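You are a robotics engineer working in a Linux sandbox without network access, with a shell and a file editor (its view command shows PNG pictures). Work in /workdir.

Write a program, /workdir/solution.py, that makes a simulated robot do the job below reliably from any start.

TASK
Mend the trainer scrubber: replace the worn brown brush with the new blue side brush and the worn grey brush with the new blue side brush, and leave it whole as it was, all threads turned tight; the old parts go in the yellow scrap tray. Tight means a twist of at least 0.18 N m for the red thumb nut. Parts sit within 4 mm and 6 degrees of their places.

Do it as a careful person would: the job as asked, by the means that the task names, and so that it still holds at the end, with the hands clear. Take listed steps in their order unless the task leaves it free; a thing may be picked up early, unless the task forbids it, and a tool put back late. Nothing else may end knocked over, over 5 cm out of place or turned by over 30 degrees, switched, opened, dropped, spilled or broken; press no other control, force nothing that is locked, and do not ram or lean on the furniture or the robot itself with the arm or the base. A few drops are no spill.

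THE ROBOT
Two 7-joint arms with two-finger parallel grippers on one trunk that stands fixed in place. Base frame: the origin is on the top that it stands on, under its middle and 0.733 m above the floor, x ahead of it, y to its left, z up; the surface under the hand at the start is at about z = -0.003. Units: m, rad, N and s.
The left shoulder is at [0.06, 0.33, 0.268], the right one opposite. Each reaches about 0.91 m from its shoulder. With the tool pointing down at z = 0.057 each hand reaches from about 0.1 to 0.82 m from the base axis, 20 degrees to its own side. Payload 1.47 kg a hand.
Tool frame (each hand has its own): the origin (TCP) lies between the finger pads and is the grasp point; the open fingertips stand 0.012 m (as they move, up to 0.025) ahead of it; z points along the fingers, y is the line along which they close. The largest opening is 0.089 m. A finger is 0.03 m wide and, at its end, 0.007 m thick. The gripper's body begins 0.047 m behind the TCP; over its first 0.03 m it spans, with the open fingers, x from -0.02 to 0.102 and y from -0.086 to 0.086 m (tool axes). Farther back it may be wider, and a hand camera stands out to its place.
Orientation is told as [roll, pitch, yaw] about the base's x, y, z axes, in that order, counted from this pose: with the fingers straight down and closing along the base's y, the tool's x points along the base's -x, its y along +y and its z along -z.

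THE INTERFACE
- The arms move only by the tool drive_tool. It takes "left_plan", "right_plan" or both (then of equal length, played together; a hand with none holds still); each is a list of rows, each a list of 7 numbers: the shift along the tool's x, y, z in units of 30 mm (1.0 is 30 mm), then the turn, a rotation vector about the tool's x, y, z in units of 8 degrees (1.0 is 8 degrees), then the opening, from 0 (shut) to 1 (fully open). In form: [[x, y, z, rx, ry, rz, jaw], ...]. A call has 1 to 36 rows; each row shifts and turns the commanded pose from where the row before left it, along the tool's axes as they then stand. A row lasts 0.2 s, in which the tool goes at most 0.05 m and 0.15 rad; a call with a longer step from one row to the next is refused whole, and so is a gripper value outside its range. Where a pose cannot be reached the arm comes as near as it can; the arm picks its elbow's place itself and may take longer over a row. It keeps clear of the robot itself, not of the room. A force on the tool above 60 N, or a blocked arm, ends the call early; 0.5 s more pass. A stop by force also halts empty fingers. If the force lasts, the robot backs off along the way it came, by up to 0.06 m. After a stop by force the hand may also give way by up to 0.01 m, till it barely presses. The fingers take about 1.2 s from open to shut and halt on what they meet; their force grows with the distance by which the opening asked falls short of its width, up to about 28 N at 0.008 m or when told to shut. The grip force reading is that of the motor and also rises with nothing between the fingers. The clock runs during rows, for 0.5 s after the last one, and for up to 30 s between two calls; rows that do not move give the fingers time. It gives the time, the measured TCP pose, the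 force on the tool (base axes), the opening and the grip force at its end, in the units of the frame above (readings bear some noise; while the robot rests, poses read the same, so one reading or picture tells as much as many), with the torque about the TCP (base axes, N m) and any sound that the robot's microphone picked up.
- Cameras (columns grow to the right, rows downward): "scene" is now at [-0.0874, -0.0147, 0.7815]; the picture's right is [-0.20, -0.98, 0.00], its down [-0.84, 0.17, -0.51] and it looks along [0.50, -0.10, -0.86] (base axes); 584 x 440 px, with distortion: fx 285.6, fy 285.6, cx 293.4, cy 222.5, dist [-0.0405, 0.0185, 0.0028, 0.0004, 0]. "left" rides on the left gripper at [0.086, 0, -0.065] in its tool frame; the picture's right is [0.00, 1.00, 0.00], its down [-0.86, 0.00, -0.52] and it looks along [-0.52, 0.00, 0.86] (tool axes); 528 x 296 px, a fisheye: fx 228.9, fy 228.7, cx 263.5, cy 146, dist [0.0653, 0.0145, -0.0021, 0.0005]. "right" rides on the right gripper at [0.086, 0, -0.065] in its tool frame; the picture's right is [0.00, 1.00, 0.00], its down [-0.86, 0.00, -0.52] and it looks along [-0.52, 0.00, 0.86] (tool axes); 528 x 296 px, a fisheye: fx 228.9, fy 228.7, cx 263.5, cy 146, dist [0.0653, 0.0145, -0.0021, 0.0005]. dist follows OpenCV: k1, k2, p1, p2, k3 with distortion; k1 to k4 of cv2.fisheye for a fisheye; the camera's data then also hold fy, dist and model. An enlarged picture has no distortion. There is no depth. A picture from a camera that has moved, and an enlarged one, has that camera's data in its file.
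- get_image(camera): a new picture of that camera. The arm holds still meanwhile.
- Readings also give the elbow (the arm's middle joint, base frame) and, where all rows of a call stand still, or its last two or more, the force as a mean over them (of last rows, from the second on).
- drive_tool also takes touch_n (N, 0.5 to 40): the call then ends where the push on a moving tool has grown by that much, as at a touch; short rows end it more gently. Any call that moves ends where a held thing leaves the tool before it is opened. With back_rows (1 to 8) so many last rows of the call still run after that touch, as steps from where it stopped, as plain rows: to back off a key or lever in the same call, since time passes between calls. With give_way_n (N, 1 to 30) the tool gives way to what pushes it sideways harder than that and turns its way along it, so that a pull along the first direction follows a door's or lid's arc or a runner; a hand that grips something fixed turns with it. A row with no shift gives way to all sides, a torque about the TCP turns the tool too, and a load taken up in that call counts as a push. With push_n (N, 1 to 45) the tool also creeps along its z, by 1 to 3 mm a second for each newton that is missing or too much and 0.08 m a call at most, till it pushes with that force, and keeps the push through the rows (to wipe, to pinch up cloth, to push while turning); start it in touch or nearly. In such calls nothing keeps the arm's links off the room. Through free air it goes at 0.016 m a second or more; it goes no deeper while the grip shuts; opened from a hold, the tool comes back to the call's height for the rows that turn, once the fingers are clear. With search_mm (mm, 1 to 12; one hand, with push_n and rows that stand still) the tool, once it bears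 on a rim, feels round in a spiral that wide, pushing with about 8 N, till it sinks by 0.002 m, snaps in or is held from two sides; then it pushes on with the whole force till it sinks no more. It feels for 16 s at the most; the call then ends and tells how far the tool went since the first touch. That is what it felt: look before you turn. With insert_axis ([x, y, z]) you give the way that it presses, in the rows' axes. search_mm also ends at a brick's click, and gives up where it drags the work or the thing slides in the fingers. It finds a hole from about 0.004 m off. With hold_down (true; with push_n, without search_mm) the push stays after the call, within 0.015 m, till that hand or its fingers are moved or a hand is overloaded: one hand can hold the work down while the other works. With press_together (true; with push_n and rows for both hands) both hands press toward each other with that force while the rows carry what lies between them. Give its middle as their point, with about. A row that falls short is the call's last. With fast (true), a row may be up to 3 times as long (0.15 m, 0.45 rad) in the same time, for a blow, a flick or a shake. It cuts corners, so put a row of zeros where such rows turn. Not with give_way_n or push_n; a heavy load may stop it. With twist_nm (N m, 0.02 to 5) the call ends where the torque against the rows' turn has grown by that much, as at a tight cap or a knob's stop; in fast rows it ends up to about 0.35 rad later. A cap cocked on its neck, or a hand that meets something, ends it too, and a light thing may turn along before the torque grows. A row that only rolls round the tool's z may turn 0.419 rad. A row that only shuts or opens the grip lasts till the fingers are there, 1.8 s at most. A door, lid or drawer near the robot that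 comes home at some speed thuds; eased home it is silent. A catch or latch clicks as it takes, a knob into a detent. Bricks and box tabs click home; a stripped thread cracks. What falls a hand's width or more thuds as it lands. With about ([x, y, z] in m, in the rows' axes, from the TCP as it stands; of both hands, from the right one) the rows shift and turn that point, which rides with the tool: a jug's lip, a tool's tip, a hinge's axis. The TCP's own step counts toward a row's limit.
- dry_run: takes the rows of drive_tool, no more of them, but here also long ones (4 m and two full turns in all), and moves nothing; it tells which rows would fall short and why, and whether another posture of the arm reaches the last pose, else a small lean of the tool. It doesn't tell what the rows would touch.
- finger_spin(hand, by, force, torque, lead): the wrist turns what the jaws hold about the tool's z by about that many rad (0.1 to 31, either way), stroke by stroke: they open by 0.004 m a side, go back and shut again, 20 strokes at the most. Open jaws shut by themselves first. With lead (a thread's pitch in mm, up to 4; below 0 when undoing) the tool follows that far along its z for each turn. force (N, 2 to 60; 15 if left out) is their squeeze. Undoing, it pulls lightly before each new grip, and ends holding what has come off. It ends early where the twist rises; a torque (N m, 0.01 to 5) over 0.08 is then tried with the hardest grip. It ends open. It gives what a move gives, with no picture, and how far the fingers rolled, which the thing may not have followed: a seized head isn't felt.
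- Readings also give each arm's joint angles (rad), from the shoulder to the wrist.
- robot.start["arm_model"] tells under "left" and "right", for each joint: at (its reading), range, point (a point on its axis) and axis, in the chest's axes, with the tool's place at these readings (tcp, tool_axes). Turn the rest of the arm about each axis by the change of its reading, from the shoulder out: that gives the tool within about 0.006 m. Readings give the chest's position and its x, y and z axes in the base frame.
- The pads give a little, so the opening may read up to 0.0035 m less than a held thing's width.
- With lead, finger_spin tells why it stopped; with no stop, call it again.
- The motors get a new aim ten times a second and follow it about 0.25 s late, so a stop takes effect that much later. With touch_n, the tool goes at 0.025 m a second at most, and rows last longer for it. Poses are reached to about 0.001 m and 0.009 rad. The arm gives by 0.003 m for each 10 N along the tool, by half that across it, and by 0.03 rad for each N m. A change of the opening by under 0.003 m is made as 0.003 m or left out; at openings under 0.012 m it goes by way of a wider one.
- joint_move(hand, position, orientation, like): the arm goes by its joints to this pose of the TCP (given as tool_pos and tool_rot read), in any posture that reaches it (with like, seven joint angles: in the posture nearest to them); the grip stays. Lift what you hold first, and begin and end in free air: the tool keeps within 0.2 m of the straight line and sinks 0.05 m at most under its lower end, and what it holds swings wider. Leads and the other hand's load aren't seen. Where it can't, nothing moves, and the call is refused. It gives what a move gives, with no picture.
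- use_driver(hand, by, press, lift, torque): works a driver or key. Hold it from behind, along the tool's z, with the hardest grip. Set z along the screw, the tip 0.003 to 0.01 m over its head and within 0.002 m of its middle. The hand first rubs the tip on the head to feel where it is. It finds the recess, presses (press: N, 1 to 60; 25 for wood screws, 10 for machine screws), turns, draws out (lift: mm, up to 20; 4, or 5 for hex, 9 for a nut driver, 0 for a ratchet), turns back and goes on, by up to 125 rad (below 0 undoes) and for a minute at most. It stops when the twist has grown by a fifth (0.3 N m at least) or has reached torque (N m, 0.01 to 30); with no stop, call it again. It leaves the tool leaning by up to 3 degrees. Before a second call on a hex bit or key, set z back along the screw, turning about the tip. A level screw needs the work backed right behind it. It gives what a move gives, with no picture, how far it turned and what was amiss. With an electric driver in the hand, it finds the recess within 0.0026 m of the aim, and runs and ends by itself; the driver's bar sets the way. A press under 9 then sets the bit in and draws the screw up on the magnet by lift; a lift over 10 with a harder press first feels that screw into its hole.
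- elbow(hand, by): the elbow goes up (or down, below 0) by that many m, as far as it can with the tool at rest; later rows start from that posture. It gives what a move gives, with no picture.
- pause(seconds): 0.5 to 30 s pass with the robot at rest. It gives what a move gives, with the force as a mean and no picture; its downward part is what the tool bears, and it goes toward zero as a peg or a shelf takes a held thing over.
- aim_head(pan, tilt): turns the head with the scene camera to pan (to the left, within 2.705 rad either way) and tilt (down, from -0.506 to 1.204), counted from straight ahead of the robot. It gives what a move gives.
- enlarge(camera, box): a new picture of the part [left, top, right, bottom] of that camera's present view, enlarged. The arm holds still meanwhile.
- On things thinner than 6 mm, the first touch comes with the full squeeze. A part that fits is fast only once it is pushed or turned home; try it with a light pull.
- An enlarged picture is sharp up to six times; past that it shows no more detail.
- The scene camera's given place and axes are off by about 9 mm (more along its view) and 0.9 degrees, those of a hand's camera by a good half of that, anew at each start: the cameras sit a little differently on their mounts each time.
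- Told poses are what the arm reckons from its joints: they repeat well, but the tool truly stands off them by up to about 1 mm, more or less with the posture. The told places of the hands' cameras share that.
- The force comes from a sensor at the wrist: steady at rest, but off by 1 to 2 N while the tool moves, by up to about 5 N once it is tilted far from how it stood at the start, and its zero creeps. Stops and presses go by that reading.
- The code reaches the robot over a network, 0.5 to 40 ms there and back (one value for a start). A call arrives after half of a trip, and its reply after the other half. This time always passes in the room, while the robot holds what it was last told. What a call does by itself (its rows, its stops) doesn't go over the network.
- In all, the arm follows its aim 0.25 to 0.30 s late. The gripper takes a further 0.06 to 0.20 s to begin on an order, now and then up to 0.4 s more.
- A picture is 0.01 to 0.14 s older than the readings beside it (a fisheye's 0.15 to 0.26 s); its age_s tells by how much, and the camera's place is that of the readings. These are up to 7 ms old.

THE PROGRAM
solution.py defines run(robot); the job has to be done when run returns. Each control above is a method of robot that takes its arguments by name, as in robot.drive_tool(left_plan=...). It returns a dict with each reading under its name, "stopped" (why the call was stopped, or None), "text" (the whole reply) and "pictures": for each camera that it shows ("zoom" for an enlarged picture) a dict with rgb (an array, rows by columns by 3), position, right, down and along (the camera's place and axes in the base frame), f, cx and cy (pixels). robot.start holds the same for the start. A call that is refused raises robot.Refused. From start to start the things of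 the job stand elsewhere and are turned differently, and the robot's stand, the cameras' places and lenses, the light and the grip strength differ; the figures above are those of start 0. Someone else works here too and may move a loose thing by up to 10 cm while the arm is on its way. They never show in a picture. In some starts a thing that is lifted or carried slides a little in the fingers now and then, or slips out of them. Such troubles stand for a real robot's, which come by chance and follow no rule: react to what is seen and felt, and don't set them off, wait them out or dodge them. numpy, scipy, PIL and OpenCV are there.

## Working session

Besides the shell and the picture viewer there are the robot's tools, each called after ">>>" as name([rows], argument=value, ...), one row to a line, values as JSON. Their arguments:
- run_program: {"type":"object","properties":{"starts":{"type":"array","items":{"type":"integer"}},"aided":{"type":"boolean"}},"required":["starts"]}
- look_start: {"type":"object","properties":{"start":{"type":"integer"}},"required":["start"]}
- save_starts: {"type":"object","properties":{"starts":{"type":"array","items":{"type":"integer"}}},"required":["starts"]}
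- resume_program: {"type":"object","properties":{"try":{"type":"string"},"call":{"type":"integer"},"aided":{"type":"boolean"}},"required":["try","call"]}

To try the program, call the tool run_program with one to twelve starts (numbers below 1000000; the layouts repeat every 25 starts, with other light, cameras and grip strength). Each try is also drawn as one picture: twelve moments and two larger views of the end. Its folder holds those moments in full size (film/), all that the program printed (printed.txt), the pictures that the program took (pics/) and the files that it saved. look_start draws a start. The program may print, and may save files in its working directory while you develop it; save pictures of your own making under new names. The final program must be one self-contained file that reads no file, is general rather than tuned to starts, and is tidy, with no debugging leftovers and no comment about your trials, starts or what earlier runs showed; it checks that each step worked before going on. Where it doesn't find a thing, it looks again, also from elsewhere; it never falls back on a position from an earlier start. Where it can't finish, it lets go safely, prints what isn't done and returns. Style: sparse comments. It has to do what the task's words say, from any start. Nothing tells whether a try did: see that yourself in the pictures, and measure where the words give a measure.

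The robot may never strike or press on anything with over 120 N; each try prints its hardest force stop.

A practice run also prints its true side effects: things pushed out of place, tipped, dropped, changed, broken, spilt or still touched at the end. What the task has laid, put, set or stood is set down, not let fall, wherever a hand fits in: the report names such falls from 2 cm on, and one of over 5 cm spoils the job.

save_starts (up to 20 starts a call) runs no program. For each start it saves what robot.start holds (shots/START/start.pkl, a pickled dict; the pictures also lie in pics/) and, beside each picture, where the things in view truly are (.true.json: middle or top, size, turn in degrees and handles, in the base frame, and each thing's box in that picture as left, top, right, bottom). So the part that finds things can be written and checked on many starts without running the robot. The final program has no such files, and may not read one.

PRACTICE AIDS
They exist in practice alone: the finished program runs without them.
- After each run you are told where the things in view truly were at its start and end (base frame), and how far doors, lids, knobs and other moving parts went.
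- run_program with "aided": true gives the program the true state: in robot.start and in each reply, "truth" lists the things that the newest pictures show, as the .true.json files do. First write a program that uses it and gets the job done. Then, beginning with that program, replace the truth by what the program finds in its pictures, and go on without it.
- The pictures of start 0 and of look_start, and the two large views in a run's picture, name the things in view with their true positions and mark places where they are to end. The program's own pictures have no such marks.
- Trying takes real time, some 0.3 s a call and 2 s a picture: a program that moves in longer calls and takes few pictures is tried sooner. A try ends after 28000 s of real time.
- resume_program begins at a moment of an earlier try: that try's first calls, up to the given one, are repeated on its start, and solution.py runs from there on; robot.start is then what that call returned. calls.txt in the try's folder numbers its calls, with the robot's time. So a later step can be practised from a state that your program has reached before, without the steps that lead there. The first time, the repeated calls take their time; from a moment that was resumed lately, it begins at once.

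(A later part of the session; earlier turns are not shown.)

```bash
cd /workdir; ls; ls src; grep -n "def tray_spots" -A70 src/*.py | head -130
```

```text
bang.py
ds_load.pkl
ds_load.py
exp
final_a.py
final_b.py
final_c.py
final_d.py
final_e.py
final_f.py
final_g.py
final_h.py
lint.py
lv.py
mkres.py
mont.py
pc.py
pics
runs
shots
sol_dbg.py
solution.py
src
src_bak_018
src_bak_031
src_bak_049
src_bak_054
st_load.py
start0
t_b.py
t_cal.py
t_cal2.py
t_find.py
t_i.py
t_ik.py
t_lay.py
t_load.py
t_ly.py
t_mask.py
t_mc.py
t_n.py
t_plan.py
t_r.py
t_st.py
t_sz.py
t_t.py
t_tex.py
t_u.py
t_u0.py
t_v.py
t_w.py
tab.py
util.py
wl.py
10_geom.py
20_arm.py
30_view.py
35_stereo.py
40_colour.py
45_edges.py
50_world.py
60_lookout.py
70_handler.py
80_job.py
src/70_handler.py:70:    def tray_spots(self, brush):
src/70_handler.py-71-        spots = np.array([*itertools.product((0, -0.022, 0.022), (-0.055, 0.055, -0.015, 0.015)),
src/70_handler.py-72-                          *itertools.product((-0.034, 0.034), (-0.062, 0.062, -0.04, 0.04))])
src/70_handler.py-73-        poses = self.tray.T @ pose([(x, y, 0.004 + (BRUSH_H - TRAY[2]) / 2) for x, y in spots])
src/70_handler.py-74-        points, by_the_wall = poses[:, :3, 3], np.abs(spots[:, 0]) > 0.025
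src/70_handler.py-75-        room = np.min([self.distance(points + UP * rise, [brush, self.tray]) for rise in (0, 0.05, 0.1)], 0)
src/70_handler.py-76-        free = room > brush.radius + (0.004 if brush.cramped else 0.012)
src/70_handler.py-77-        cost = np.abs(spots) @ [5, -6] + 0.3 * by_the_wall - 0.3 * norm((points - self.base.at)[:, :2])
src/70_handler.py-78-        poses, points, cost = poses[free], points[free], cost[free]
src/70_handler.py-79-        if free.any() and not any(self.in_tray(other) for other in self.worn if other is not brush):
src/70_handler.py-80-            # The first brush leaves the second a spot that a hand gets to.
src/70_handler.py-81-            ways = list(itertools.product(self.arms, [leaning(0.032, degrees) for degrees in (0, 40, 60)]))
src/70_handler.py-82-            reach = np.array([max(0, *(self.reach_for(arm, brush, grip, (T[None], 0))[0] for arm, grip in ways))
src/70_handler.py-83-                              for T in poses])
src/70_handler.py-84-            leaves = np.max(reach * np.interp(cdist(points, points), [0.056, 0.068], [0, 1]), 1)
src/70_handler.py-85-            if (leaves * reach).any():
src/70_handler.py-86-                poses, cost = poses[leaves > 0], (cost - 2 * leaves)[leaves > 0]
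src/70_handler.py-87-        return poses, cost - cost.min(initial=np.inf)
src/70_handler.py-88-
src/70_handler.py-89-    def in_tray(self, thing):
src/70_handler.py-90-        where = apply(inv(self.tray.T), thing.at)
src/70_handler.py-91-        return bool(np.all(np.abs(where[:2]) < TRAY[:2] / 2 - 0.015) and where[2] < 0.045)
src/70_handler.py-92-
src/70_handler.py-93-    def clearing(self, thing, T):
src/70_handler.py-94-        """How far the part must rise from there to be free."""
src/70_handler.py-95-        foot = T[2, 3] - thing.height / 2
src/70_handler.py-96-        if self.rod_through(thing, T):
src/70_handler.py-97-            return self.base.at[2] + STUD_Z + 0.015 - foot
src/70_handler.py-98-        return 0.06 if self.tray.distance(T[:3, 3]) < 0.075 else 0.025
src/70_handler.py-99-
src/70_handler.py-100-    def reach_for(self, arm, thing, grip, places):
src/70_handler.py-101-        """The best of the places for the part held that way: its worth and the tool's pose."""
src/70_handler.py-102-        targets, cost = places
src/70_handler.py-103-        if not len(targets):
src/70_handler.py-104-            return -np.inf, None
src/70_handler.py-105-        count = 2 if thing is self.bar else 72 if arm.load and len(targets) < 24 else 24
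src/70_handler.py-106-        spins = pose(R=rot_z(np.linspace(0, 2 * np.pi, count, endpoint=False)))
src/70_handler.py-107-        poses = targets[:, None] @ spins @ grip
src/70_handler.py-108-        rise = np.broadcast_to([[self.clearing(thing, T)] for T in targets], poses.shape[:2])
src/70_handler.py-109-        rod = self.rod_through(thing, targets[0])
src/70_handler.py-110-        ignore = [t for t in self.things if t is thing or rod and (t.rod == rod or t is self.bar and t.rod)]
src/70_handler.py-111-        merit = self.merit(arm, poses, opening(thing), ignore=ignore)
src/70_handler.py-112-        for way in poses @ pose(-UP * HOVER[thing.kind]), shifted(poses, rise[..., None] * UP):
src/70_handler.py-113-            ok = merit > 0
src/70_handler.py-114-            if ok.any():
src/70_handler.py-115-                merit[ok] = np.minimum(merit[ok], self.merit(arm, way[ok], opening(thing), ignore=ignore))
src/70_handler.py-116-        outward = unit((poses[..., :3, 3] - arm.kin.shoulder) * [1, 1, 0])
src/70_handler.py-117-        ease = 0.03 * np.sum(poses[..., :3, 0] * outward, -1) - 0.03 - 0.8 * np.abs(poses[..., 2, 1])
src/70_handler.py-118-        if thing is self.bar and rod and arm.load:
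src/70_handler.py-119-            ease -= [0, 0.5]  # It goes back the way round that it was.
src/70_handler.py-120-        worth = np.where(merit > 0, merit + ease - np.reshape(cost, (-1, 1)), -np.inf)
src/70_handler.py-121-        return worth.max(), poses.reshape(-1, 4, 4)[worth.argmax()]
src/70_handler.py-122-
src/70_handler.py-123-    def plan(self, thing, places, straight=False):
src/70_handler.py-124-        """The arm, grip and tool pose with which the part is best taken to one of the places."""
src/70_handler.py-125-        best, best_worth = None, -np.inf
src/70_handler.py-126-        for (cost, grip), arm in itertools.product(grips(thing, straight), self.arms):
src/70_handler.py-127-            if 1 - cost < best_worth:
src/70_handler.py-128-                continue
src/70_handler.py-129-            taking, grasp = self.reach_for(arm, thing, grip, (thing.T[None], 0))
src/70_handler.py-130-            if taking - cost > best_worth:
src/70_handler.py-131-                placing = self.reach_for(arm, thing, grip, places)[0]
src/70_handler.py-132-                worth = min(taking, placing) - cost - 0.05 * self.is_parked(arm)
src/70_handler.py-133-                if worth > best_worth:
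src/70_handler.py-134-                    best, best_worth = (arm, grip, grasp), worth
src/70_handler.py-135-        return best
src/70_handler.py-136-
src/70_handler.py-137-    def stages(self, thing, onward, straight, lying):
src/70_handler.py-138-        """The free spots from which the part could be taken on to those places."""
src/70_handler.py-139-        (poses, cost), here, good = self.free_spots(thing, lying), thing.T, []
src/70_handler.py-140-        for thing.T in poses:
```

```bash
cd /workdir; sed -n 1,69p src/70_handler.py; sed -n 137,330p src/70_handler.py
```

```text
# ---------------------------------------------------------------- carrying things

HOVER = {"nut": 0.055, "bar": 0.09, "new": 0.08, "worn": 0.08}


def opening(thing):
    return 2 * thing.radius + (0.009 if thing.cramped else 0.028 if thing.is_brush else 0.02)


def leaning(height, degrees, back=0.0):
    return pose(UP * height, rot([0, np.radians(degrees), 0]) @ DOWN) @ pose(-UP * back)


def grips(thing, straight=False):
    """(cost, tool pose in the part's axes) for each way to hold the part."""
    leans = [0] if straight else [0, *np.ravel(np.outer([15, 30, 40, 50, 60] + [8, 22] * thing.cramped, [1, -1]))]
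    if not thing.is_brush:
        # The lower corners of the fingertips stay just above the part's underside.
        angles, back = np.radians(leans), tip_ahead(2 * thing.radius) - 0.012
        heights = 0.002 + 0.015 * np.abs(np.sin(angles)) + 0.012 * np.cos(angles) - thing.height / 2
        along = (0, 0.04, -0.04) if thing.kind == "bar" and thing.cramped and not straight else (0,)
        return [(0.3 * (lean != 0) + abs(lean) / 100 + 6 * abs(x), pose([x, 0, 0]) @ leaning(height, lean, back))
                for x in along for lean, height in zip(leans, heights)]
    if thing.upright:
        return [(0, leaning(0.037, 0))] + [(0.1 + abs(degrees) / 150, leaning(0.032, degrees)) for degrees in leans[1:]]
    return [(abs(degrees - 45) / 150 + 4 * abs(height), leaning(height, side * degrees, 0.004 + 0.01 * thing.cramped))
            for degrees in (45, 55, 35, 70, 90, 110, 130) for side in (1, -1)
            for height in (0.01, 0.026, -0.026)[:2 + thing.cramped] if not straight]


class Handler(Lookout):
    """Picks parts up and sets them down."""

    def free_spots(self, thing, lying=False):
        """Poses on clear patches of the board or the table, and their costs."""
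        grid = np.stack(np.meshgrid(np.arange(-0.36, 0.37, 0.02), np.arange(-0.36, 0.37, 0.02), 0), -1).reshape(-1, 3)
        spots = apply(self.base.T, grid)
        spots[:, 2] = self.level(spots) + (thing.radius if lying else thing.height / 2)
        if lying:
            turns = rot_z(np.linspace(-1.2, 1.2, 5)) @ rot([0, -np.pi / 2, 0])
        else:
            turns = self.base.T[:3, :3] @ rot_z(np.arange(4 if thing is self.bar else 1) * np.pi / 4)
        poses = pose(spots[:, None], turns).reshape(-1, 4, 4)
        balls = apply(poses, thing.balls()[:, :3])
        room = self.distance(balls, [thing]).min(1) - thing.radius
        if thing.kind == "nut" and self.bar.rod:
            for T in self.free_spots(self.bar)[0][:1]:
                room = np.minimum(room, box_distance(balls[:, 0], T, BAR) - thing.radius)
        for point in self.bumps:
            room = np.minimum(room, norm((balls - point)[..., :2]).min(1) - thing.radius - 0.03)
        clear = (room > 0.03) & (box_distance(poses[:, :3, 3], self.tray.T, TRAY * [1, 1, 9]) > 0)
        poses, balls, room = poses[clear], balls[clear], room[clear]
        rim = np.vstack([ring(thing.radius + 0.01, 0, 12), ring(0.008, 0, 4)])
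        patch = (balls[:, :, None] + rim).reshape(-1, balls.shape[1] * len(rim), 3)
        patch[..., 2] = self.level(patch)
        # The table surely spans whatever stands on it.
        standing = [apply(self.board.T, rounded_rect(BOARD, 0.01, 0)), apply(self.tray.T, BODY["tray"])]
        sides = ConvexHull(np.vstack(standing + [arm.kin.shoulder for arm in self.arms])[:, :2]).equations
        beyond = (balls[..., :2] @ sides[:, :2].T + sides[:, 2]).max((1, 2)) + thing.radius
        stretch = np.array([norm((poses[:, :3, 3] - arm.kin.shoulder)[:, :2]) for arm in self.arms])
        cost = (0.6 * norm(poses[:, :2, 3] - self.base.at[:2]) + 5 * np.maximum(0.07 - room, 0)
                + np.maximum(np.abs(stretch - 0.46) - 0.14, 0).sum(0) + 2 * np.maximum(beyond, 0)
                + 4 * np.clip(np.min([roughness(view, patch) for view in self.overviews], 0) - 0.05, 0, 0.2))
        usable, chosen = np.flatnonzero((beyond < 0.12) & (np.ptp(patch[..., 2], axis=1) == 0)), []
        for i in usable[np.argsort(cost[usable])]:
            if len(chosen) < 24 and all(np.abs(poses[i] - poses[k]).max() > 0.045 for k in chosen):
                chosen.append(i)
        return poses[chosen], cost[chosen]

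    def stages(self, thing, onward, straight, lying):
        """The free spots from which the part could be taken on to those places."""
        (poses, cost), here, good = self.free_spots(thing, lying), thing.T, []
        for thing.T in poses:
            good.append(self.plan(thing, onward, straight) is not None)
        thing.T = here
        return poses[good], cost[good]

    def fetch(self, thing, places, for_rod=False):
        """Picks the part up so that it can go to the places; if need be, it is first set down elsewhere."""
        for _ in range(12):
            if not thing.is_brush and thing.T[2, 2] < 0.6:
                self.tip_over(thing)
                continue
            goals = places(thing)
            plan = direct = self.plan(thing, goals, for_rod)
            for straight, lying in (for_rod, False), (False, not thing.upright):
                if not plan:
                    goals = self.stages(thing, goals, straight, lying)
                    plan = self.plan(thing, goals)
            if not plan and not thing.cramped:
                thing.cramped = True
                continue
            if not plan:
                self.shunned.clear()
                thing.lost_at = None if thing.rod else thing.at
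                raise Trouble(f"no hand gets at the {thing.name}")
            arm = plan[0]
            with contextlib.suppress(NoWay):
                if direct and (for_rod or thing.rod) and self.inspector is not arm:
                    self.inspect(arm)
                else:
                    self.pick_up(thing, *plan)
            if arm.load and direct:
                return arm
            if arm.load:
                self.set_aside(arm, goals)
        raise Trouble(f"the {thing.name} could not be picked up")

    def tip_over(self, thing):
        """Takes a flat part that stands on its edge by its faces, and leans it until it sinks onto one."""
        self.search(thing)
        if thing.T[2, 2] > 0.6:
            return
        foot, options = np.r_[thing.at[:2], self.level(apply(thing.T, thing.balls()[:, :3])).mean()], []
        back = pose(-UP * 0.06)
        for arm, way, spin in itertools.product(self.arms, (1, -1), (1, -1)):
            fall = way * unit(thing.T[:3, 2] * [1, 1, 0])
            grasp = pose(foot + UP * (1.2 * thing.radius + tip_ahead(thing.height)),
                         rot_z(np.arctan2(fall[1], fall[0]) + spin * np.pi / 2) @ DOWN)
            leant = pose(foot + UP * 0.018, rot(0.75 * np.cross(UP, fall))) @ pose(-foot) @ grasp
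            merit = self.merit(arm, np.array([grasp @ back, grasp, leant, leant @ back]), 0.03, ignore=[thing]).min()
            beside = apply(thing.T, thing.balls()[:, :3]) + fall * 0.022
            room = min(self.distance(beside, [thing]).min(), self.headroom(beside).min())
            options.append((merit * np.clip(room / 0.012, 0.1, 1), arm, grasp, leant))
        worth, arm, grasp, leant = max(options, key=lambda option: option[0])
        if worth <= 0:
            raise Trouble(f"no hand gets at the {thing.name}")
        arm.jaw, thing.lost_at = 0.048, thing.at
        self.travel(arm, grasp @ back)
        if not arm.move(grasp, 0.005, touch_n=4):
            arm.set_jaw(0)
            if abs(arm.width - thing.height) < 0.005 and not arm.shift(UP * 0.018, 0.004, touch_n=6):
                if not arm.move(leant, 0.004, touch_n=8):
                    arm.shift(-UP * 0.02, 0.002, touch_n=3)
            arm.set_jaw(arm.width + 0.008)
        arm.move(arm.aim @ back, 0.008)
        self.search(thing)

    def pick_up(self, thing, arm, grip, grasp):
        """Leaves the hand empty if the part has moved so that the grasp must be planned anew."""
        planned, hover = thing.T, pose(-UP * HOVER[thing.kind])
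        held = inv(grasp) @ planned if thing is self.bar else inv(grip)
        arm.jaw = opening(thing)
        self.travel(arm, grasp @ hover)
        if not self.measure(arm, thing):
            return self.search(thing)
        axis = 0 if thing is self.bar else 2
        was, now = planned[:3, axis], thing.T[:3, axis]
        if not thing.is_brush:
            now = now * np.sign(now @ was)
        if norm(thing.at - planned[:3, 3]) > 0.012 or angle_between(was, now) > 0.15:
            return
        grasp = pose(thing.at, swing(was, now)) @ pose(-planned[:3, 3]) @ grasp
        arm.home_in(grasp @ pose(-UP * 0.6 * HOVER[thing.kind]))
        if arm.move(grasp, 0.005, touch_n=4) and norm((arm.pose - grasp)[:3, 3]) > 0.004:
            self.shunned += [(arm, T) for T in grasp @ pose(R=rot_z([0, np.pi])) if not thing.rod]
            self.note_bump(thing.at)
            raise Trouble(f"the hand met something on its way down to the {thing.name}")
        arm.set_jaw(0)
        self.check_grip(arm, thing)
        arm.load = thing, held
        self.lift(arm)

    def lift(self, arm):
        thing = arm.load[0]
        if thing.rod:
            self.inspector = None
        goal = thing.at[2] + self.clearing(thing, thing.T)
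        for _ in range(4):
            rise = goal - (arm.pose @ arm.load[1])[2, 3]
            if rise < 0.006:
                thing.rod = 0
                return
            arm.shift(UP * rise, 0.005, touch_n=10)
            self.measure_load(arm)
        raise Trouble(f"the {thing.name} is caught on something")

    def levelled(self, arm, target):
        """The tool's pose, near its present one, that has the held part in the target's place."""
        thing, held = arm.load
        R = (arm.pose @ held)[:3, :3]
        R = swing(R[:, 2], target[:3, 2]) @ R
        if thing is self.bar:
            R = swing(R[:, 0], target[:3, 0] * np.sign(R[:, 0] @ target[:3, 0])) @ R
        return pose(target[:3, 3], R) @ inv(held)

    def carry(self, arm, places, height):
        """Brings the held part over the best place that there is a way to; gives that place."""
        thing, held = arm.load
        for _ in range(12):
            worth, tool = self.reach_for(arm, thing, inv(held), places)
            if worth == -np.inf:
                break
            with contextlib.suppress(NoWay):
                self.travel(arm, shifted(tool, UP * height))
                return tool @ held
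        raise NoWay(f"the {arm.name} hand finds no place for the {thing.name}")

    def set_aside(self, arm, *preferred):
        thing = arm.load[0]
        for places in itertools.chain(preferred, (self.free_spots(thing, lying) for lying in (False, True))):
            with contextlib.suppress(NoWay):
                return self.set_down(arm, self.carry(arm, places, 0.03))
        raise Trouble(f"there is no free place for the {thing.name}")

    def put_in_tray(self, arm):
        for _ in range(4):
            planned, target = self.tray.T, self.carry(arm, self.tray_spots(arm.load[0]), 0.06)
            if not self.measure_tray(arm):
                self.tray.lost_at = self.tray.at
                raise Trouble("the scrap tray is not where it was")
            if norm((self.tray.T @ inv(planned) @ target - target)[:3, 3]) < 0.012:
                return self.set_down(arm, target)
        raise Trouble("the scrap tray does not keep its place")

    def set_down(self, arm, target):
        thing = arm.load[0]
        self.measure_load(arm)
        tool = self.levelled(arm, target)
        arm.move(pose([*tool[:2, 3], arm.aim[2, 3]], tool[:3, :3]))
        near = shifted(tool, UP * 0.008)
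        stopped = arm.move(near, 0.004, touch_n=3.5) or arm.move(shifted(tool, -UP * 0.016), 0.002, touch_n=3.5)
        if not stopped:
            raise Trouble(f"there is nothing to bear the {thing.name} there")
        self.measure_load(arm)
        if "blocked" in stopped or (arm.pose @ arm.load[1])[2, 3] > target[2, 3] + 0.25 * thing.height + 0.003:
            self.shunned.append((arm, tool))
            self.note_bump(target[:3, 3])
            raise Trouble(f"something is in the way of the {thing.name}")
        self.let_go(arm, target)

    def let_go(self, arm, T):
        """Opens, draws back, and looks how the part has come to stand."""
        thing = arm.load[0]
        thing.cramped = False
        arm.set_jaw(arm.width + 0.005)
        arm.set_jaw(opening(thing) - 0.004)
        arm.load, thing.T, thing.rod = None, T, self.rod_through(thing, T)
        arm.move(arm.aim @ pose(-UP * HOVER[thing.kind]), 0.015)
        if not self.measure(arm, thing):
            self.search(thing)

    def slide_on(self, arm, rod, seat):
        """Lowers the held part over the stud until it rests at the seat."""
        def short():
            return (arm.pose @ arm.load[1])[2, 3] - seat[2, 3]

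        thing, held = arm.load
        worth, tool = self.reach_for(arm, thing, inv(held), (seat[None], 0))
        if worth == -np.inf:
            raise Trouble(f"this hand cannot bring the {thing.name} to its place")
        rise = UP * self.clearing(thing, seat)
        seen = max(self.rods, key=lambda r: self.rods[r].at @ tool[:3, 0]) if thing is self.bar else rod
        offsets = [(0, 0.035), (0, -0.035)] if thing is self.bar else [(-0.055, 0), (-0.03, 0.05), (-0.03, -0.05)]
        beside = shifted(tool, rise) @ pose([(x, y, -0.01) for x, y in offsets])
        self.travel(arm, beside[np.argmax(self.merit(arm, beside, arm.width))])
        self.inspector = None
        seat = shifted(seat, (self.sight_stud(arm, seen) - self.rods[seen].at) * (0.5 if thing is self.bar else 0.8))
        self.measure_load(arm)
        arm.home_in(shifted(self.levelled(arm, seat), rise - UP * 0.005), 0.0003)
        # Once it is over the stud, a part may rub on its way down.
        legs = [(max(rise[2] - 0.023, 0.008), 0.003, 4), (0.008, 0.004, 11),
                (-0.01, 0.002, 4 if thing in self.nuts else 7)]
```

```bash
cd /workdir; cat /tmp/reg.py; cat wl.py; cat exp/dbg.py; ls runs | tail -20; ls runs/063*316* 
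```

```text
import sys,glob,os,re
from wl import *
srcdir=sys.argv[1]
exec(''.join(open(f).read() for f in sorted(glob.glob(f'/workdir/{srcdir}/*.py'))))
ws={}
for f in sorted(glob.glob('runs/*/world.pkl')):
    r,s=map(int,re.findall(r'(\d+)_start(\d+)',f)[0])
    if r>=30: ws[s%25]=(r,s)
ws[96]=(56,270);ws[97]=(56,266);ws[99]=(53,266); ws[98]=(53,270)
def job(rs):
    try: m=world(globals(),*rs)
    except Exception as e: return f'{rs} load {e!r}'
    out=[]; m.cloud=m.clutter.data; globals()['solid']=lambda p:m.cloud; m.map_clutter()
    def go(t,places,straight=False):
        goals=places(t); p=m.plan(t,goals,straight)
        if p is None:
            t.cramped=True; goals=places(t); p=m.plan(t,goals,straight); out.append('C')
        if p is None: out.append('--'); 
        else:
            w,tool=m.reach_for(p[0],t,p[1],goals); out.append(p[0].name[0]+'%.1f'%w)
        t.T=goals[0][0] if p is None else tool@inv(p[1]); t.rod=m.rod_through(t,t.T); t.cramped=False
        if t in m.worn: out[-1]+=str(apply(inv(m.tray.T),t.at)[:2].round(3))
    try:
        for n in m.nuts: go(n,m.free_spots)
        go(m.bar,m.free_spots)
        for rod,w,n in zip(m.rods,m.worn,m.new):
            go(w,m.tray_spots); go(n,lambda _:(m.seat(n,rod)[None],0),True)
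        go(m.bar,lambda _:(m.seat(m.bar,1)[None],0),True)
        for rod,n in zip(m.rods,m.nuts): go(n,lambda _:(m.seat(n,rod)[None],0),True)
    except Exception as e: out.append(repr(e))
    return f'{rs} '+' '.join(out)
import multiprocessing as mp
with mp.Pool(4) as p:
    for l in p.imap(job,sorted(set(ws.values()))): print(l,flush=True)
from util import *
def world(g,run,start):
    import numpy as np
    w=pickle.load(open(glob.glob(f'/workdir/runs/{run:03d}_start{start}/world.pkl')[0],'rb'))
    class R: 
        start=w['start']; Refused=KeyError
    m=g['Mender'](g['Link'](R))
    for t,(T,rod) in zip(m.things,w['things']): t.T,t.rod=T,rod
    m.board.T,m.table=w['board'],w['table']
    m.clutter=None if w['clutter'] is None else g['cKDTree'](w['clutter'])
    for a,h,M in zip(m.arms,w['rest'],w['mounts']): a.rest_heading=h; a.camera.mount=M; put(g,a,m.parking(a))
    m.scene.mount=w['mounts'][2]; m.find_walls()
    for d in w['over']:
        v=g['View'].__new__(g['View']); v.hidden=np.zeros(d['rgb'].shape[:2],np.uint8); v.__dict__.update(d); m.overviews.append(v)
    return m
def put(g,a,T,width=None):
    s=a.link.state; s[a.name+'_tool_pos']=T[:3,3]; s[a.name+'_tool_rot']=g['Rotation'].from_matrix(T[:3,:3]@g['DOWN']).as_euler('xyz')
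    s[a.name+'_joint angles']=a.kin.inverse(T[None])[0][0]; a.aim=T
    if width is not None: s[a.name+'_gripper_width']=width
import re, time, pickle, traceback, functools
np.set_printoptions(precision=4,suppress=True,linewidth=200)
_f=open('log.txt','w'); _t0=time.time(); _G={'depth':0,'truth':{},'n':0,'link':None}
def log(*a):
    L=_G['link']
    print('%d %.0fs'%(_G['n'],L.state['clock'] if L else 0),' '*_G['depth']+' '.join(map(str,a)),file=_f,flush=True)
def _fmt(x):
    if isinstance(x,Thing): return x.name.replace(' ','_')
    if isinstance(x,(Arm,Camera)): return x.name
    if isinstance(x,np.ndarray):
        if x.shape==(4,4): return 'T%s z%s yaw%.1f'%(x[:3,3],x[:3,2].round(3),np.degrees(np.arctan2(x[1,0],x[0,0])))
        return str(x) if x.size<=7 else 'arr%s'%(x.shape,)
    if isinstance(x,(tuple,list)): return '('+', '.join(map(_fmt,x[:4]))+')'
    if isinstance(x,(float,np.floating)): return '%.4g'%x
    if isinstance(x,(int,str,bool,np.bool_,type(None))): return str(x)
    return getattr(x,'__name__',type(x).__name__)
_KIND={'trainer scrubber base':'base','silver tie bar':'bar','blue side brush':'new','red thumb nut':'nut','worn brown brush':'worn','worn grey brush':'worn','yellow scrap tray':'tray','scrubber work board':'board'}
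def _err(kind,T):
    c=[t for t in _G['truth'] if _KIND.get(t['name'])==kind]
    if not c or T is None: return ''
    p=T[:3,3]+UP*{'base':STUD_Z/2,'board':0.006}.get(kind,0)
    t=min(c,key=lambda t:norm(t['centre']-p))
    return 'ERR %s %s yaw %.1f tilt %s/%.1f'%(kind,((p-t['centre'])*1e3).round(1),np.degrees(wrap(np.arctan2(T[1,0],T[0,0])-np.radians(t['yaw']))),t.get('tilt'),np.degrees(angle_between(T[:3,2],UP)))
_call=Link.__call__
def _logged_call(self,control,**k):
    _G['link']=self; _G['n']+=1
    try: r=_call(self,control,**k)
    except Trouble as e: log('!! refused',e); raise
    if re.search('sound|thud|crack|click',r['text']): log('!! SOUND',[l for l in r['text'].split('\n') if re.search('sound|thud|crack|click',l)])
    if 'leant' in r['text']: log('!! LEANT',[l for l in r['text'].split('\n') if 'leant' in l])
    M=_G.get('m')
    for n,o in (M.walls if M else ()):
        for a in M.arms:
            g=o-np.array(a.read('elbow'))@n-0.1
            if g<_G.get('gap',0.025)-0.003: _G['gap']=g; log('!! WALLGAP',a.name,round(g,3),a.joints[:3])
    if _G['n']<12 and control=='drive_tool': log('ELB',r['left_elbow'],r['right_elbow'])
    if r.get('pictures') and 'truth' in r: _G['truth']=r['truth']
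    for t in r.get('truth') or ():
        if t['name']=='trainer scrubber base':
            c=np.array(t['centre']); d=c-_G.setdefault('bc',c)
            if norm(d)>0.002: _G['bc']=c; log('!! BASE',(d*1e3).round(1))
    opts={a:b for a,b in k.items() if 'plan' not in a}
    if (control=='drive_tool' and (opts or r['stopped'])) or control in('finger_spin','elbow','joint_move'):
        h=k.get('hand') or ('left' if 'left_plan' in k else 'right')
        extra=[l for l in r['text'].split('\n') if not l.startswith(('left','right','chest','head','clock','stopped','stops so'))]
        log('.',control[:6],h[0],opts,r[h+'_tool_pos'],'F',r[h+'_contact_force'],'T',r[h+'_ft_torque'],'w',r[h+'_gripper_width'],'j',r[h+'_joint angles'][2::4],re.sub(r'; the commanded.*','',r['stopped'] or '')[11:110],'rolled %s'%r['fingers rolled'] if 'fingers rolled' in r else extra or '')
    return r
Link.__call__=_logged_call
def _trace(cls,name,after=None,enter=True):
    f=getattr(cls,name,None) if cls else globals().get(name)
    if f is None: return
    @functools.wraps(f)
    def g(*a,**k):
        args=' '.join(_fmt(x) for x in a[1:])
        if enter: log('>',name,args)
        _G['depth']+=1
        try: r=f(*a,**k)
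        except Exception as e:
            _G['depth']-=1; log('!!',name,e if isinstance(e,Trouble) else 'EXC '+traceback.format_exc()[-600:]); raise
        _G['depth']-=1
        if r is not None or after: log('<',name,'' if enter else args.split(' ')[0],'=',_fmt(r),after(r,*a) if after else '')
        return r
    setattr(cls,name,g) if cls else globals().__setitem__(name,g)
_trace(None,'edge_fit',enter=False)
_trace(Camera,'calibrate',lambda r,c,*a:'mount %s %s'%(c.mount[:3,3]*1e3,np.degrees(rotvec(c.mount[:3,:3]))),False)
_trace(Planner,'travel')
_trace(Lookout,'measure_tray',enter=False)
for _n in 'calibrate feel look_at head_sweep search stance_fit'.split(): _trace(Lookout,_n)
for _n in 'find_scrubber inspect tell_ends'.split(): _trace(Lookout,_n,lambda r,s,*a:_fmt(s.base.T)+_err('base',s.base.T))
_trace(Lookout,'calibrate_scene',lambda r,s:_fmt(inv(s.base.T)@s.board.T))
_trace(Lookout,'measure',lambda r,s,arm,t:'%s rod %d %s'%(_fmt(t.T),t.rod,_err(t.kind,t.T)))
_trace(Lookout,'measure_load',lambda r,s,arm:_fmt(arm.load[1])+_err(arm.load[0].kind,arm.pose@arm.load[1]))
def _dump(r,s):
    pickle.dump(dict(start={k:v for k,v in s.link.robot.start.items()},things=[(t.T,t.rod) for t in s.things],board=s.board.T,table=s.table,clutter=None if s.clutter is None else s.clutter.data,
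      rest=[a.rest_heading for a in s.arms],mounts=[a.camera.mount for a in s.arms]+[s.scene.mount],over=[v.__dict__ for v in s.overviews]),open('world.pkl','wb'))
    return 'rt %.0f'%(time.time()-_t0)
_trace(Mender,'survey',_dump)
if 'Mender' in globals():
    for _n,_v in list(vars(Mender).items())+list(vars(Handler).items()):
        if callable(_v) and not _n.startswith('__') and _n not in('clearing','reach_for','levelled','in_tray','regrip','tray_spots','free_spots','mend','plan'): _trace(Mender,_n)
_trace(Lookout,'find_walls',lambda r,s:(_G.__setitem__('m',s),s.walls)[1])
_roll=Arm.roll
def _r(self,a,*x,**k):
    r=_roll(self,a,*x,**k)
    if a==0.016: log('twist',self.read('ft_torque')[2])
    return r
Arm.roll=_r
_fol=Arm.follow
def _f2(self,poses,**o):
    j0=np.array(self.joints); p0=self.pose
    try: return _fol(self,poses,**o)
    except Trouble as e:
        if 'short' in str(e): log('!! SHORT',self.name,len(poses),'from',_fmt(p0),j0,'goal',_fmt(np.asarray(poses)[-1]),'at',_fmt(self.pose),self.joints,[l for l in self.link.state['text'].split('\n') if not l.startswith(('left','right','chest','head','clock'))])
        raise
Arm.follow=_f2
062_start300
062_start301
062_start302
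062_start303
062_start304
062_start305
062_start306
062_start307
063_start308
063_start309
063_start310
063_start311
063_start312
063_start313
063_start314
063_start315
063_start316
063_start317
063_start318
063_start319
calls.txt
film
film.png
pics
printed.txt
solution.py
```

```bash
cd /workdir; cat src/*.py exp/dbg.py > solution.py; echo '
def run(robot): Mender(Link(robot)).survey()' >> solution.py; python -c "import solution"; rm -f log.txt; cat runs/063_start316/printed.txt
```

```text
Stopped: no hand gets at the worn grey brush. Not done: put the worn grey brush in the tray; fit the second blue brush; put the tie bar back; screw the first thumb nut on tight; screw the second thumb nut on tight.
```

>>> run_program(starts=[316,291,1016,1041], aided=true)

```text
start 316: the program ran to its end; ended at 148 s after 106 calls; force stops 0; side effects: none; picture: runs/064_start316/film.png
truly, at the start (base frame, m): trainer scrubber base middle [0.487, 0.014, 0.086], turned 1.0 degrees; silver tie bar middle [0.487, 0.014, 0.14], turned 1.0 degrees; blue side brush middle [0.278, -0.128, 0.05], turned -127.0 degrees; blue side brush middle [0.319, 0.034, 0.062], turned -173.0 degrees; red thumb nut middle [0.415, 0.013, 0.159], turned -49.0 degrees; red thumb nut middle [0.559, 0.016, 0.157], turned 153.0 degrees; worn brown brush middle [0.415, 0.013, 0.08], turned 1.0 degrees; worn grey brush middle [0.559, 0.016, 0.08], turned 1.0 degrees; scrap tray top [0.877, 0.03, 0.004], turned -20.0 degrees; scrubber leaflet middle [0.534, 0.305, 0.133], turned 0.0 degrees; scrubber work board middle [0.477, 0.024, 0.006], turned 1.0 degrees
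truly, at the end (base frame, m): trainer scrubber base middle [0.487, 0.014, 0.086], turned 1.0 degrees; silver tie bar middle [0.487, 0.014, 0.14], turned 1.0 degrees; blue side brush middle [0.278, -0.128, 0.05], turned -127.0 degrees; blue side brush middle [0.319, 0.034, 0.062], turned -173.0 degrees; red thumb nut middle [0.415, 0.013, 0.159], turned -49.0 degrees; red thumb nut middle [0.559, 0.016, 0.157], turned 153.0 degrees; worn brown brush middle [0.415, 0.013, 0.08], turned 1.0 degrees; worn grey brush middle [0.559, 0.016, 0.08], turned 1.0 degrees; scrap tray top [0.877, 0.03, 0.004], turned -20.0 degrees; scrubber work board middle [0.477, 0.024, 0.006], turned 1.0 degrees; scrubber leaflet middle [0.534, 0.305, 0.133], turned 0.0 degrees

start 291: the program ran to its end; ended at 148 s after 109 calls; force stops 0; side effects: none; picture: runs/064_start291/film.png
truly, at the start (base frame, m): trainer scrubber base middle [0.487, 0.014, 0.086], turned 1.0 degrees; silver tie bar middle [0.487, 0.014, 0.14], turned 1.0 degrees; blue side brush middle [0.278, -0.128, 0.05], turned -127.0 degrees; blue side brush middle [0.319, 0.034, 0.062], turned -173.0 degrees; red thumb nut middle [0.415, 0.013, 0.159], turned -49.0 degrees; red thumb nut middle [0.559, 0.016, 0.157], turned 153.0 degrees; worn brown brush middle [0.415, 0.013, 0.08], turned 1.0 degrees; worn grey brush middle [0.559, 0.016, 0.08], turned 1.0 degrees; scrap tray top [0.877, 0.03, 0.004], turned -20.0 degrees; scrubber leaflet middle [0.534, 0.305, 0.133], turned 0.0 degrees; scrubber work board middle [0.477, 0.024, 0.006], turned 1.0 degrees
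truly, at the end (base frame, m): trainer scrubber base middle [0.487, 0.014, 0.086], turned 1.0 degrees; silver tie bar middle [0.487, 0.014, 0.14], turned 1.0 degrees; blue side brush middle [0.278, -0.128, 0.05], turned -127.0 degrees; blue side brush middle [0.319, 0.034, 0.062], turned -173.0 degrees; red thumb nut middle [0.415, 0.013, 0.159], turned -49.0 degrees; red thumb nut middle [0.559, 0.016, 0.157], turned 153.0 degrees; worn brown brush middle [0.415, 0.013, 0.08], turned 1.0 degrees; worn grey brush middle [0.559, 0.016, 0.08], turned 1.0 degrees; scrap tray top [0.877, 0.03, 0.004], turned -20.0 degrees; scrubber work board middle [0.477, 0.024, 0.006], turned 1.0 degrees; scrubber leaflet middle [0.534, 0.305, 0.133], turned 0.0 degrees

start 1016: the program ran to its end; ended at 148 s after 109 calls; force stops 0; side effects: none; picture: runs/064_start1016/film.png
truly, at the start (base frame, m): trainer scrubber base middle [0.487, 0.014, 0.086], turned 1.0 degrees; silver tie bar middle [0.487, 0.014, 0.14], turned 1.0 degrees; blue side brush middle [0.278, -0.128, 0.05], turned -127.0 degrees; blue side brush middle [0.319, 0.034, 0.062], turned -173.0 degrees; red thumb nut middle [0.415, 0.013, 0.159], turned -49.0 degrees; red thumb nut middle [0.559, 0.016, 0.157], turned 153.0 degrees; worn brown brush middle [0.415, 0.013, 0.08], turned 1.0 degrees; worn grey brush middle [0.559, 0.016, 0.08], turned 1.0 degrees; scrap tray top [0.877, 0.03, 0.004], turned -20.0 degrees; scrubber leaflet middle [0.534, 0.305, 0.133], turned 0.0 degrees; scrubber work board middle [0.477, 0.024, 0.006], turned 1.0 degrees
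truly, at the end (base frame, m): trainer scrubber base middle [0.487, 0.014, 0.086], turned 1.0 degrees; silver tie bar middle [0.487, 0.014, 0.14], turned 1.0 degrees; blue side brush middle [0.278, -0.128, 0.05], turned -127.0 degrees; blue side brush middle [0.319, 0.034, 0.062], turned -173.0 degrees; red thumb nut middle [0.415, 0.013, 0.159], turned -49.0 degrees; red thumb nut middle [0.559, 0.016, 0.157], turned 153.0 degrees; worn brown brush middle [0.415, 0.013, 0.08], turned 1.0 degrees; worn grey brush middle [0.559, 0.016, 0.08], turned 1.0 degrees; scrap tray top [0.877, 0.03, 0.004], turned -20.0 degrees; scrubber work board middle [0.477, 0.024, 0.006], turned 1.0 degrees; scrubber leaflet middle [0.534, 0.305, 0.133], turned 0.0 degrees

start 1041: the program ran to its end; ended at 145 s after 106 calls; force stops 0; side effects: none; picture: runs/064_start1041/film.png
truly, at the start (base frame, m): trainer scrubber base middle [0.487, 0.014, 0.086], turned 1.0 degrees; silver tie bar middle [0.487, 0.014, 0.14], turned 1.0 degrees; blue side brush middle [0.278, -0.128, 0.05], turned -127.0 degrees; blue side brush middle [0.319, 0.034, 0.062], turned -173.0 degrees; red thumb nut middle [0.415, 0.013, 0.159], turned -49.0 degrees; red thumb nut middle [0.559, 0.016, 0.157], turned 153.0 degrees; worn brown brush middle [0.415, 0.013, 0.08], turned 1.0 degrees; worn grey brush middle [0.559, 0.016, 0.08], turned 1.0 degrees; scrap tray top [0.877, 0.03, 0.004], turned -20.0 degrees; scrubber leaflet middle [0.534, 0.305, 0.133], turned 0.0 degrees; scrubber work board middle [0.477, 0.024, 0.006], turned 1.0 degrees
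truly, at the end (base frame, m): trainer scrubber base middle [0.487, 0.014, 0.086], turned 1.0 degrees; silver tie bar middle [0.488, 0.015, 0.14], turned 1.0 degrees; blue side brush middle [0.278, -0.128, 0.05], turned -127.0 degrees; blue side brush middle [0.319, 0.034, 0.062], turned -173.0 degrees; red thumb nut middle [0.415, 0.013, 0.159], turned -49.0 degrees; red thumb nut middle [0.559, 0.016, 0.157], turned 153.0 degrees; worn brown brush middle [0.415, 0.013, 0.08], turned 1.0 degrees; worn grey brush middle [0.559, 0.016, 0.08], turned 1.0 degrees; scrap tray top [0.877, 0.03, 0.004], turned -20.0 degrees; scrubber work board middle [0.477, 0.024, 0.006], turned 1.0 degrees; scrubber leaflet middle [0.534, 0.305, 0.133], turned 0.0 degrees
```

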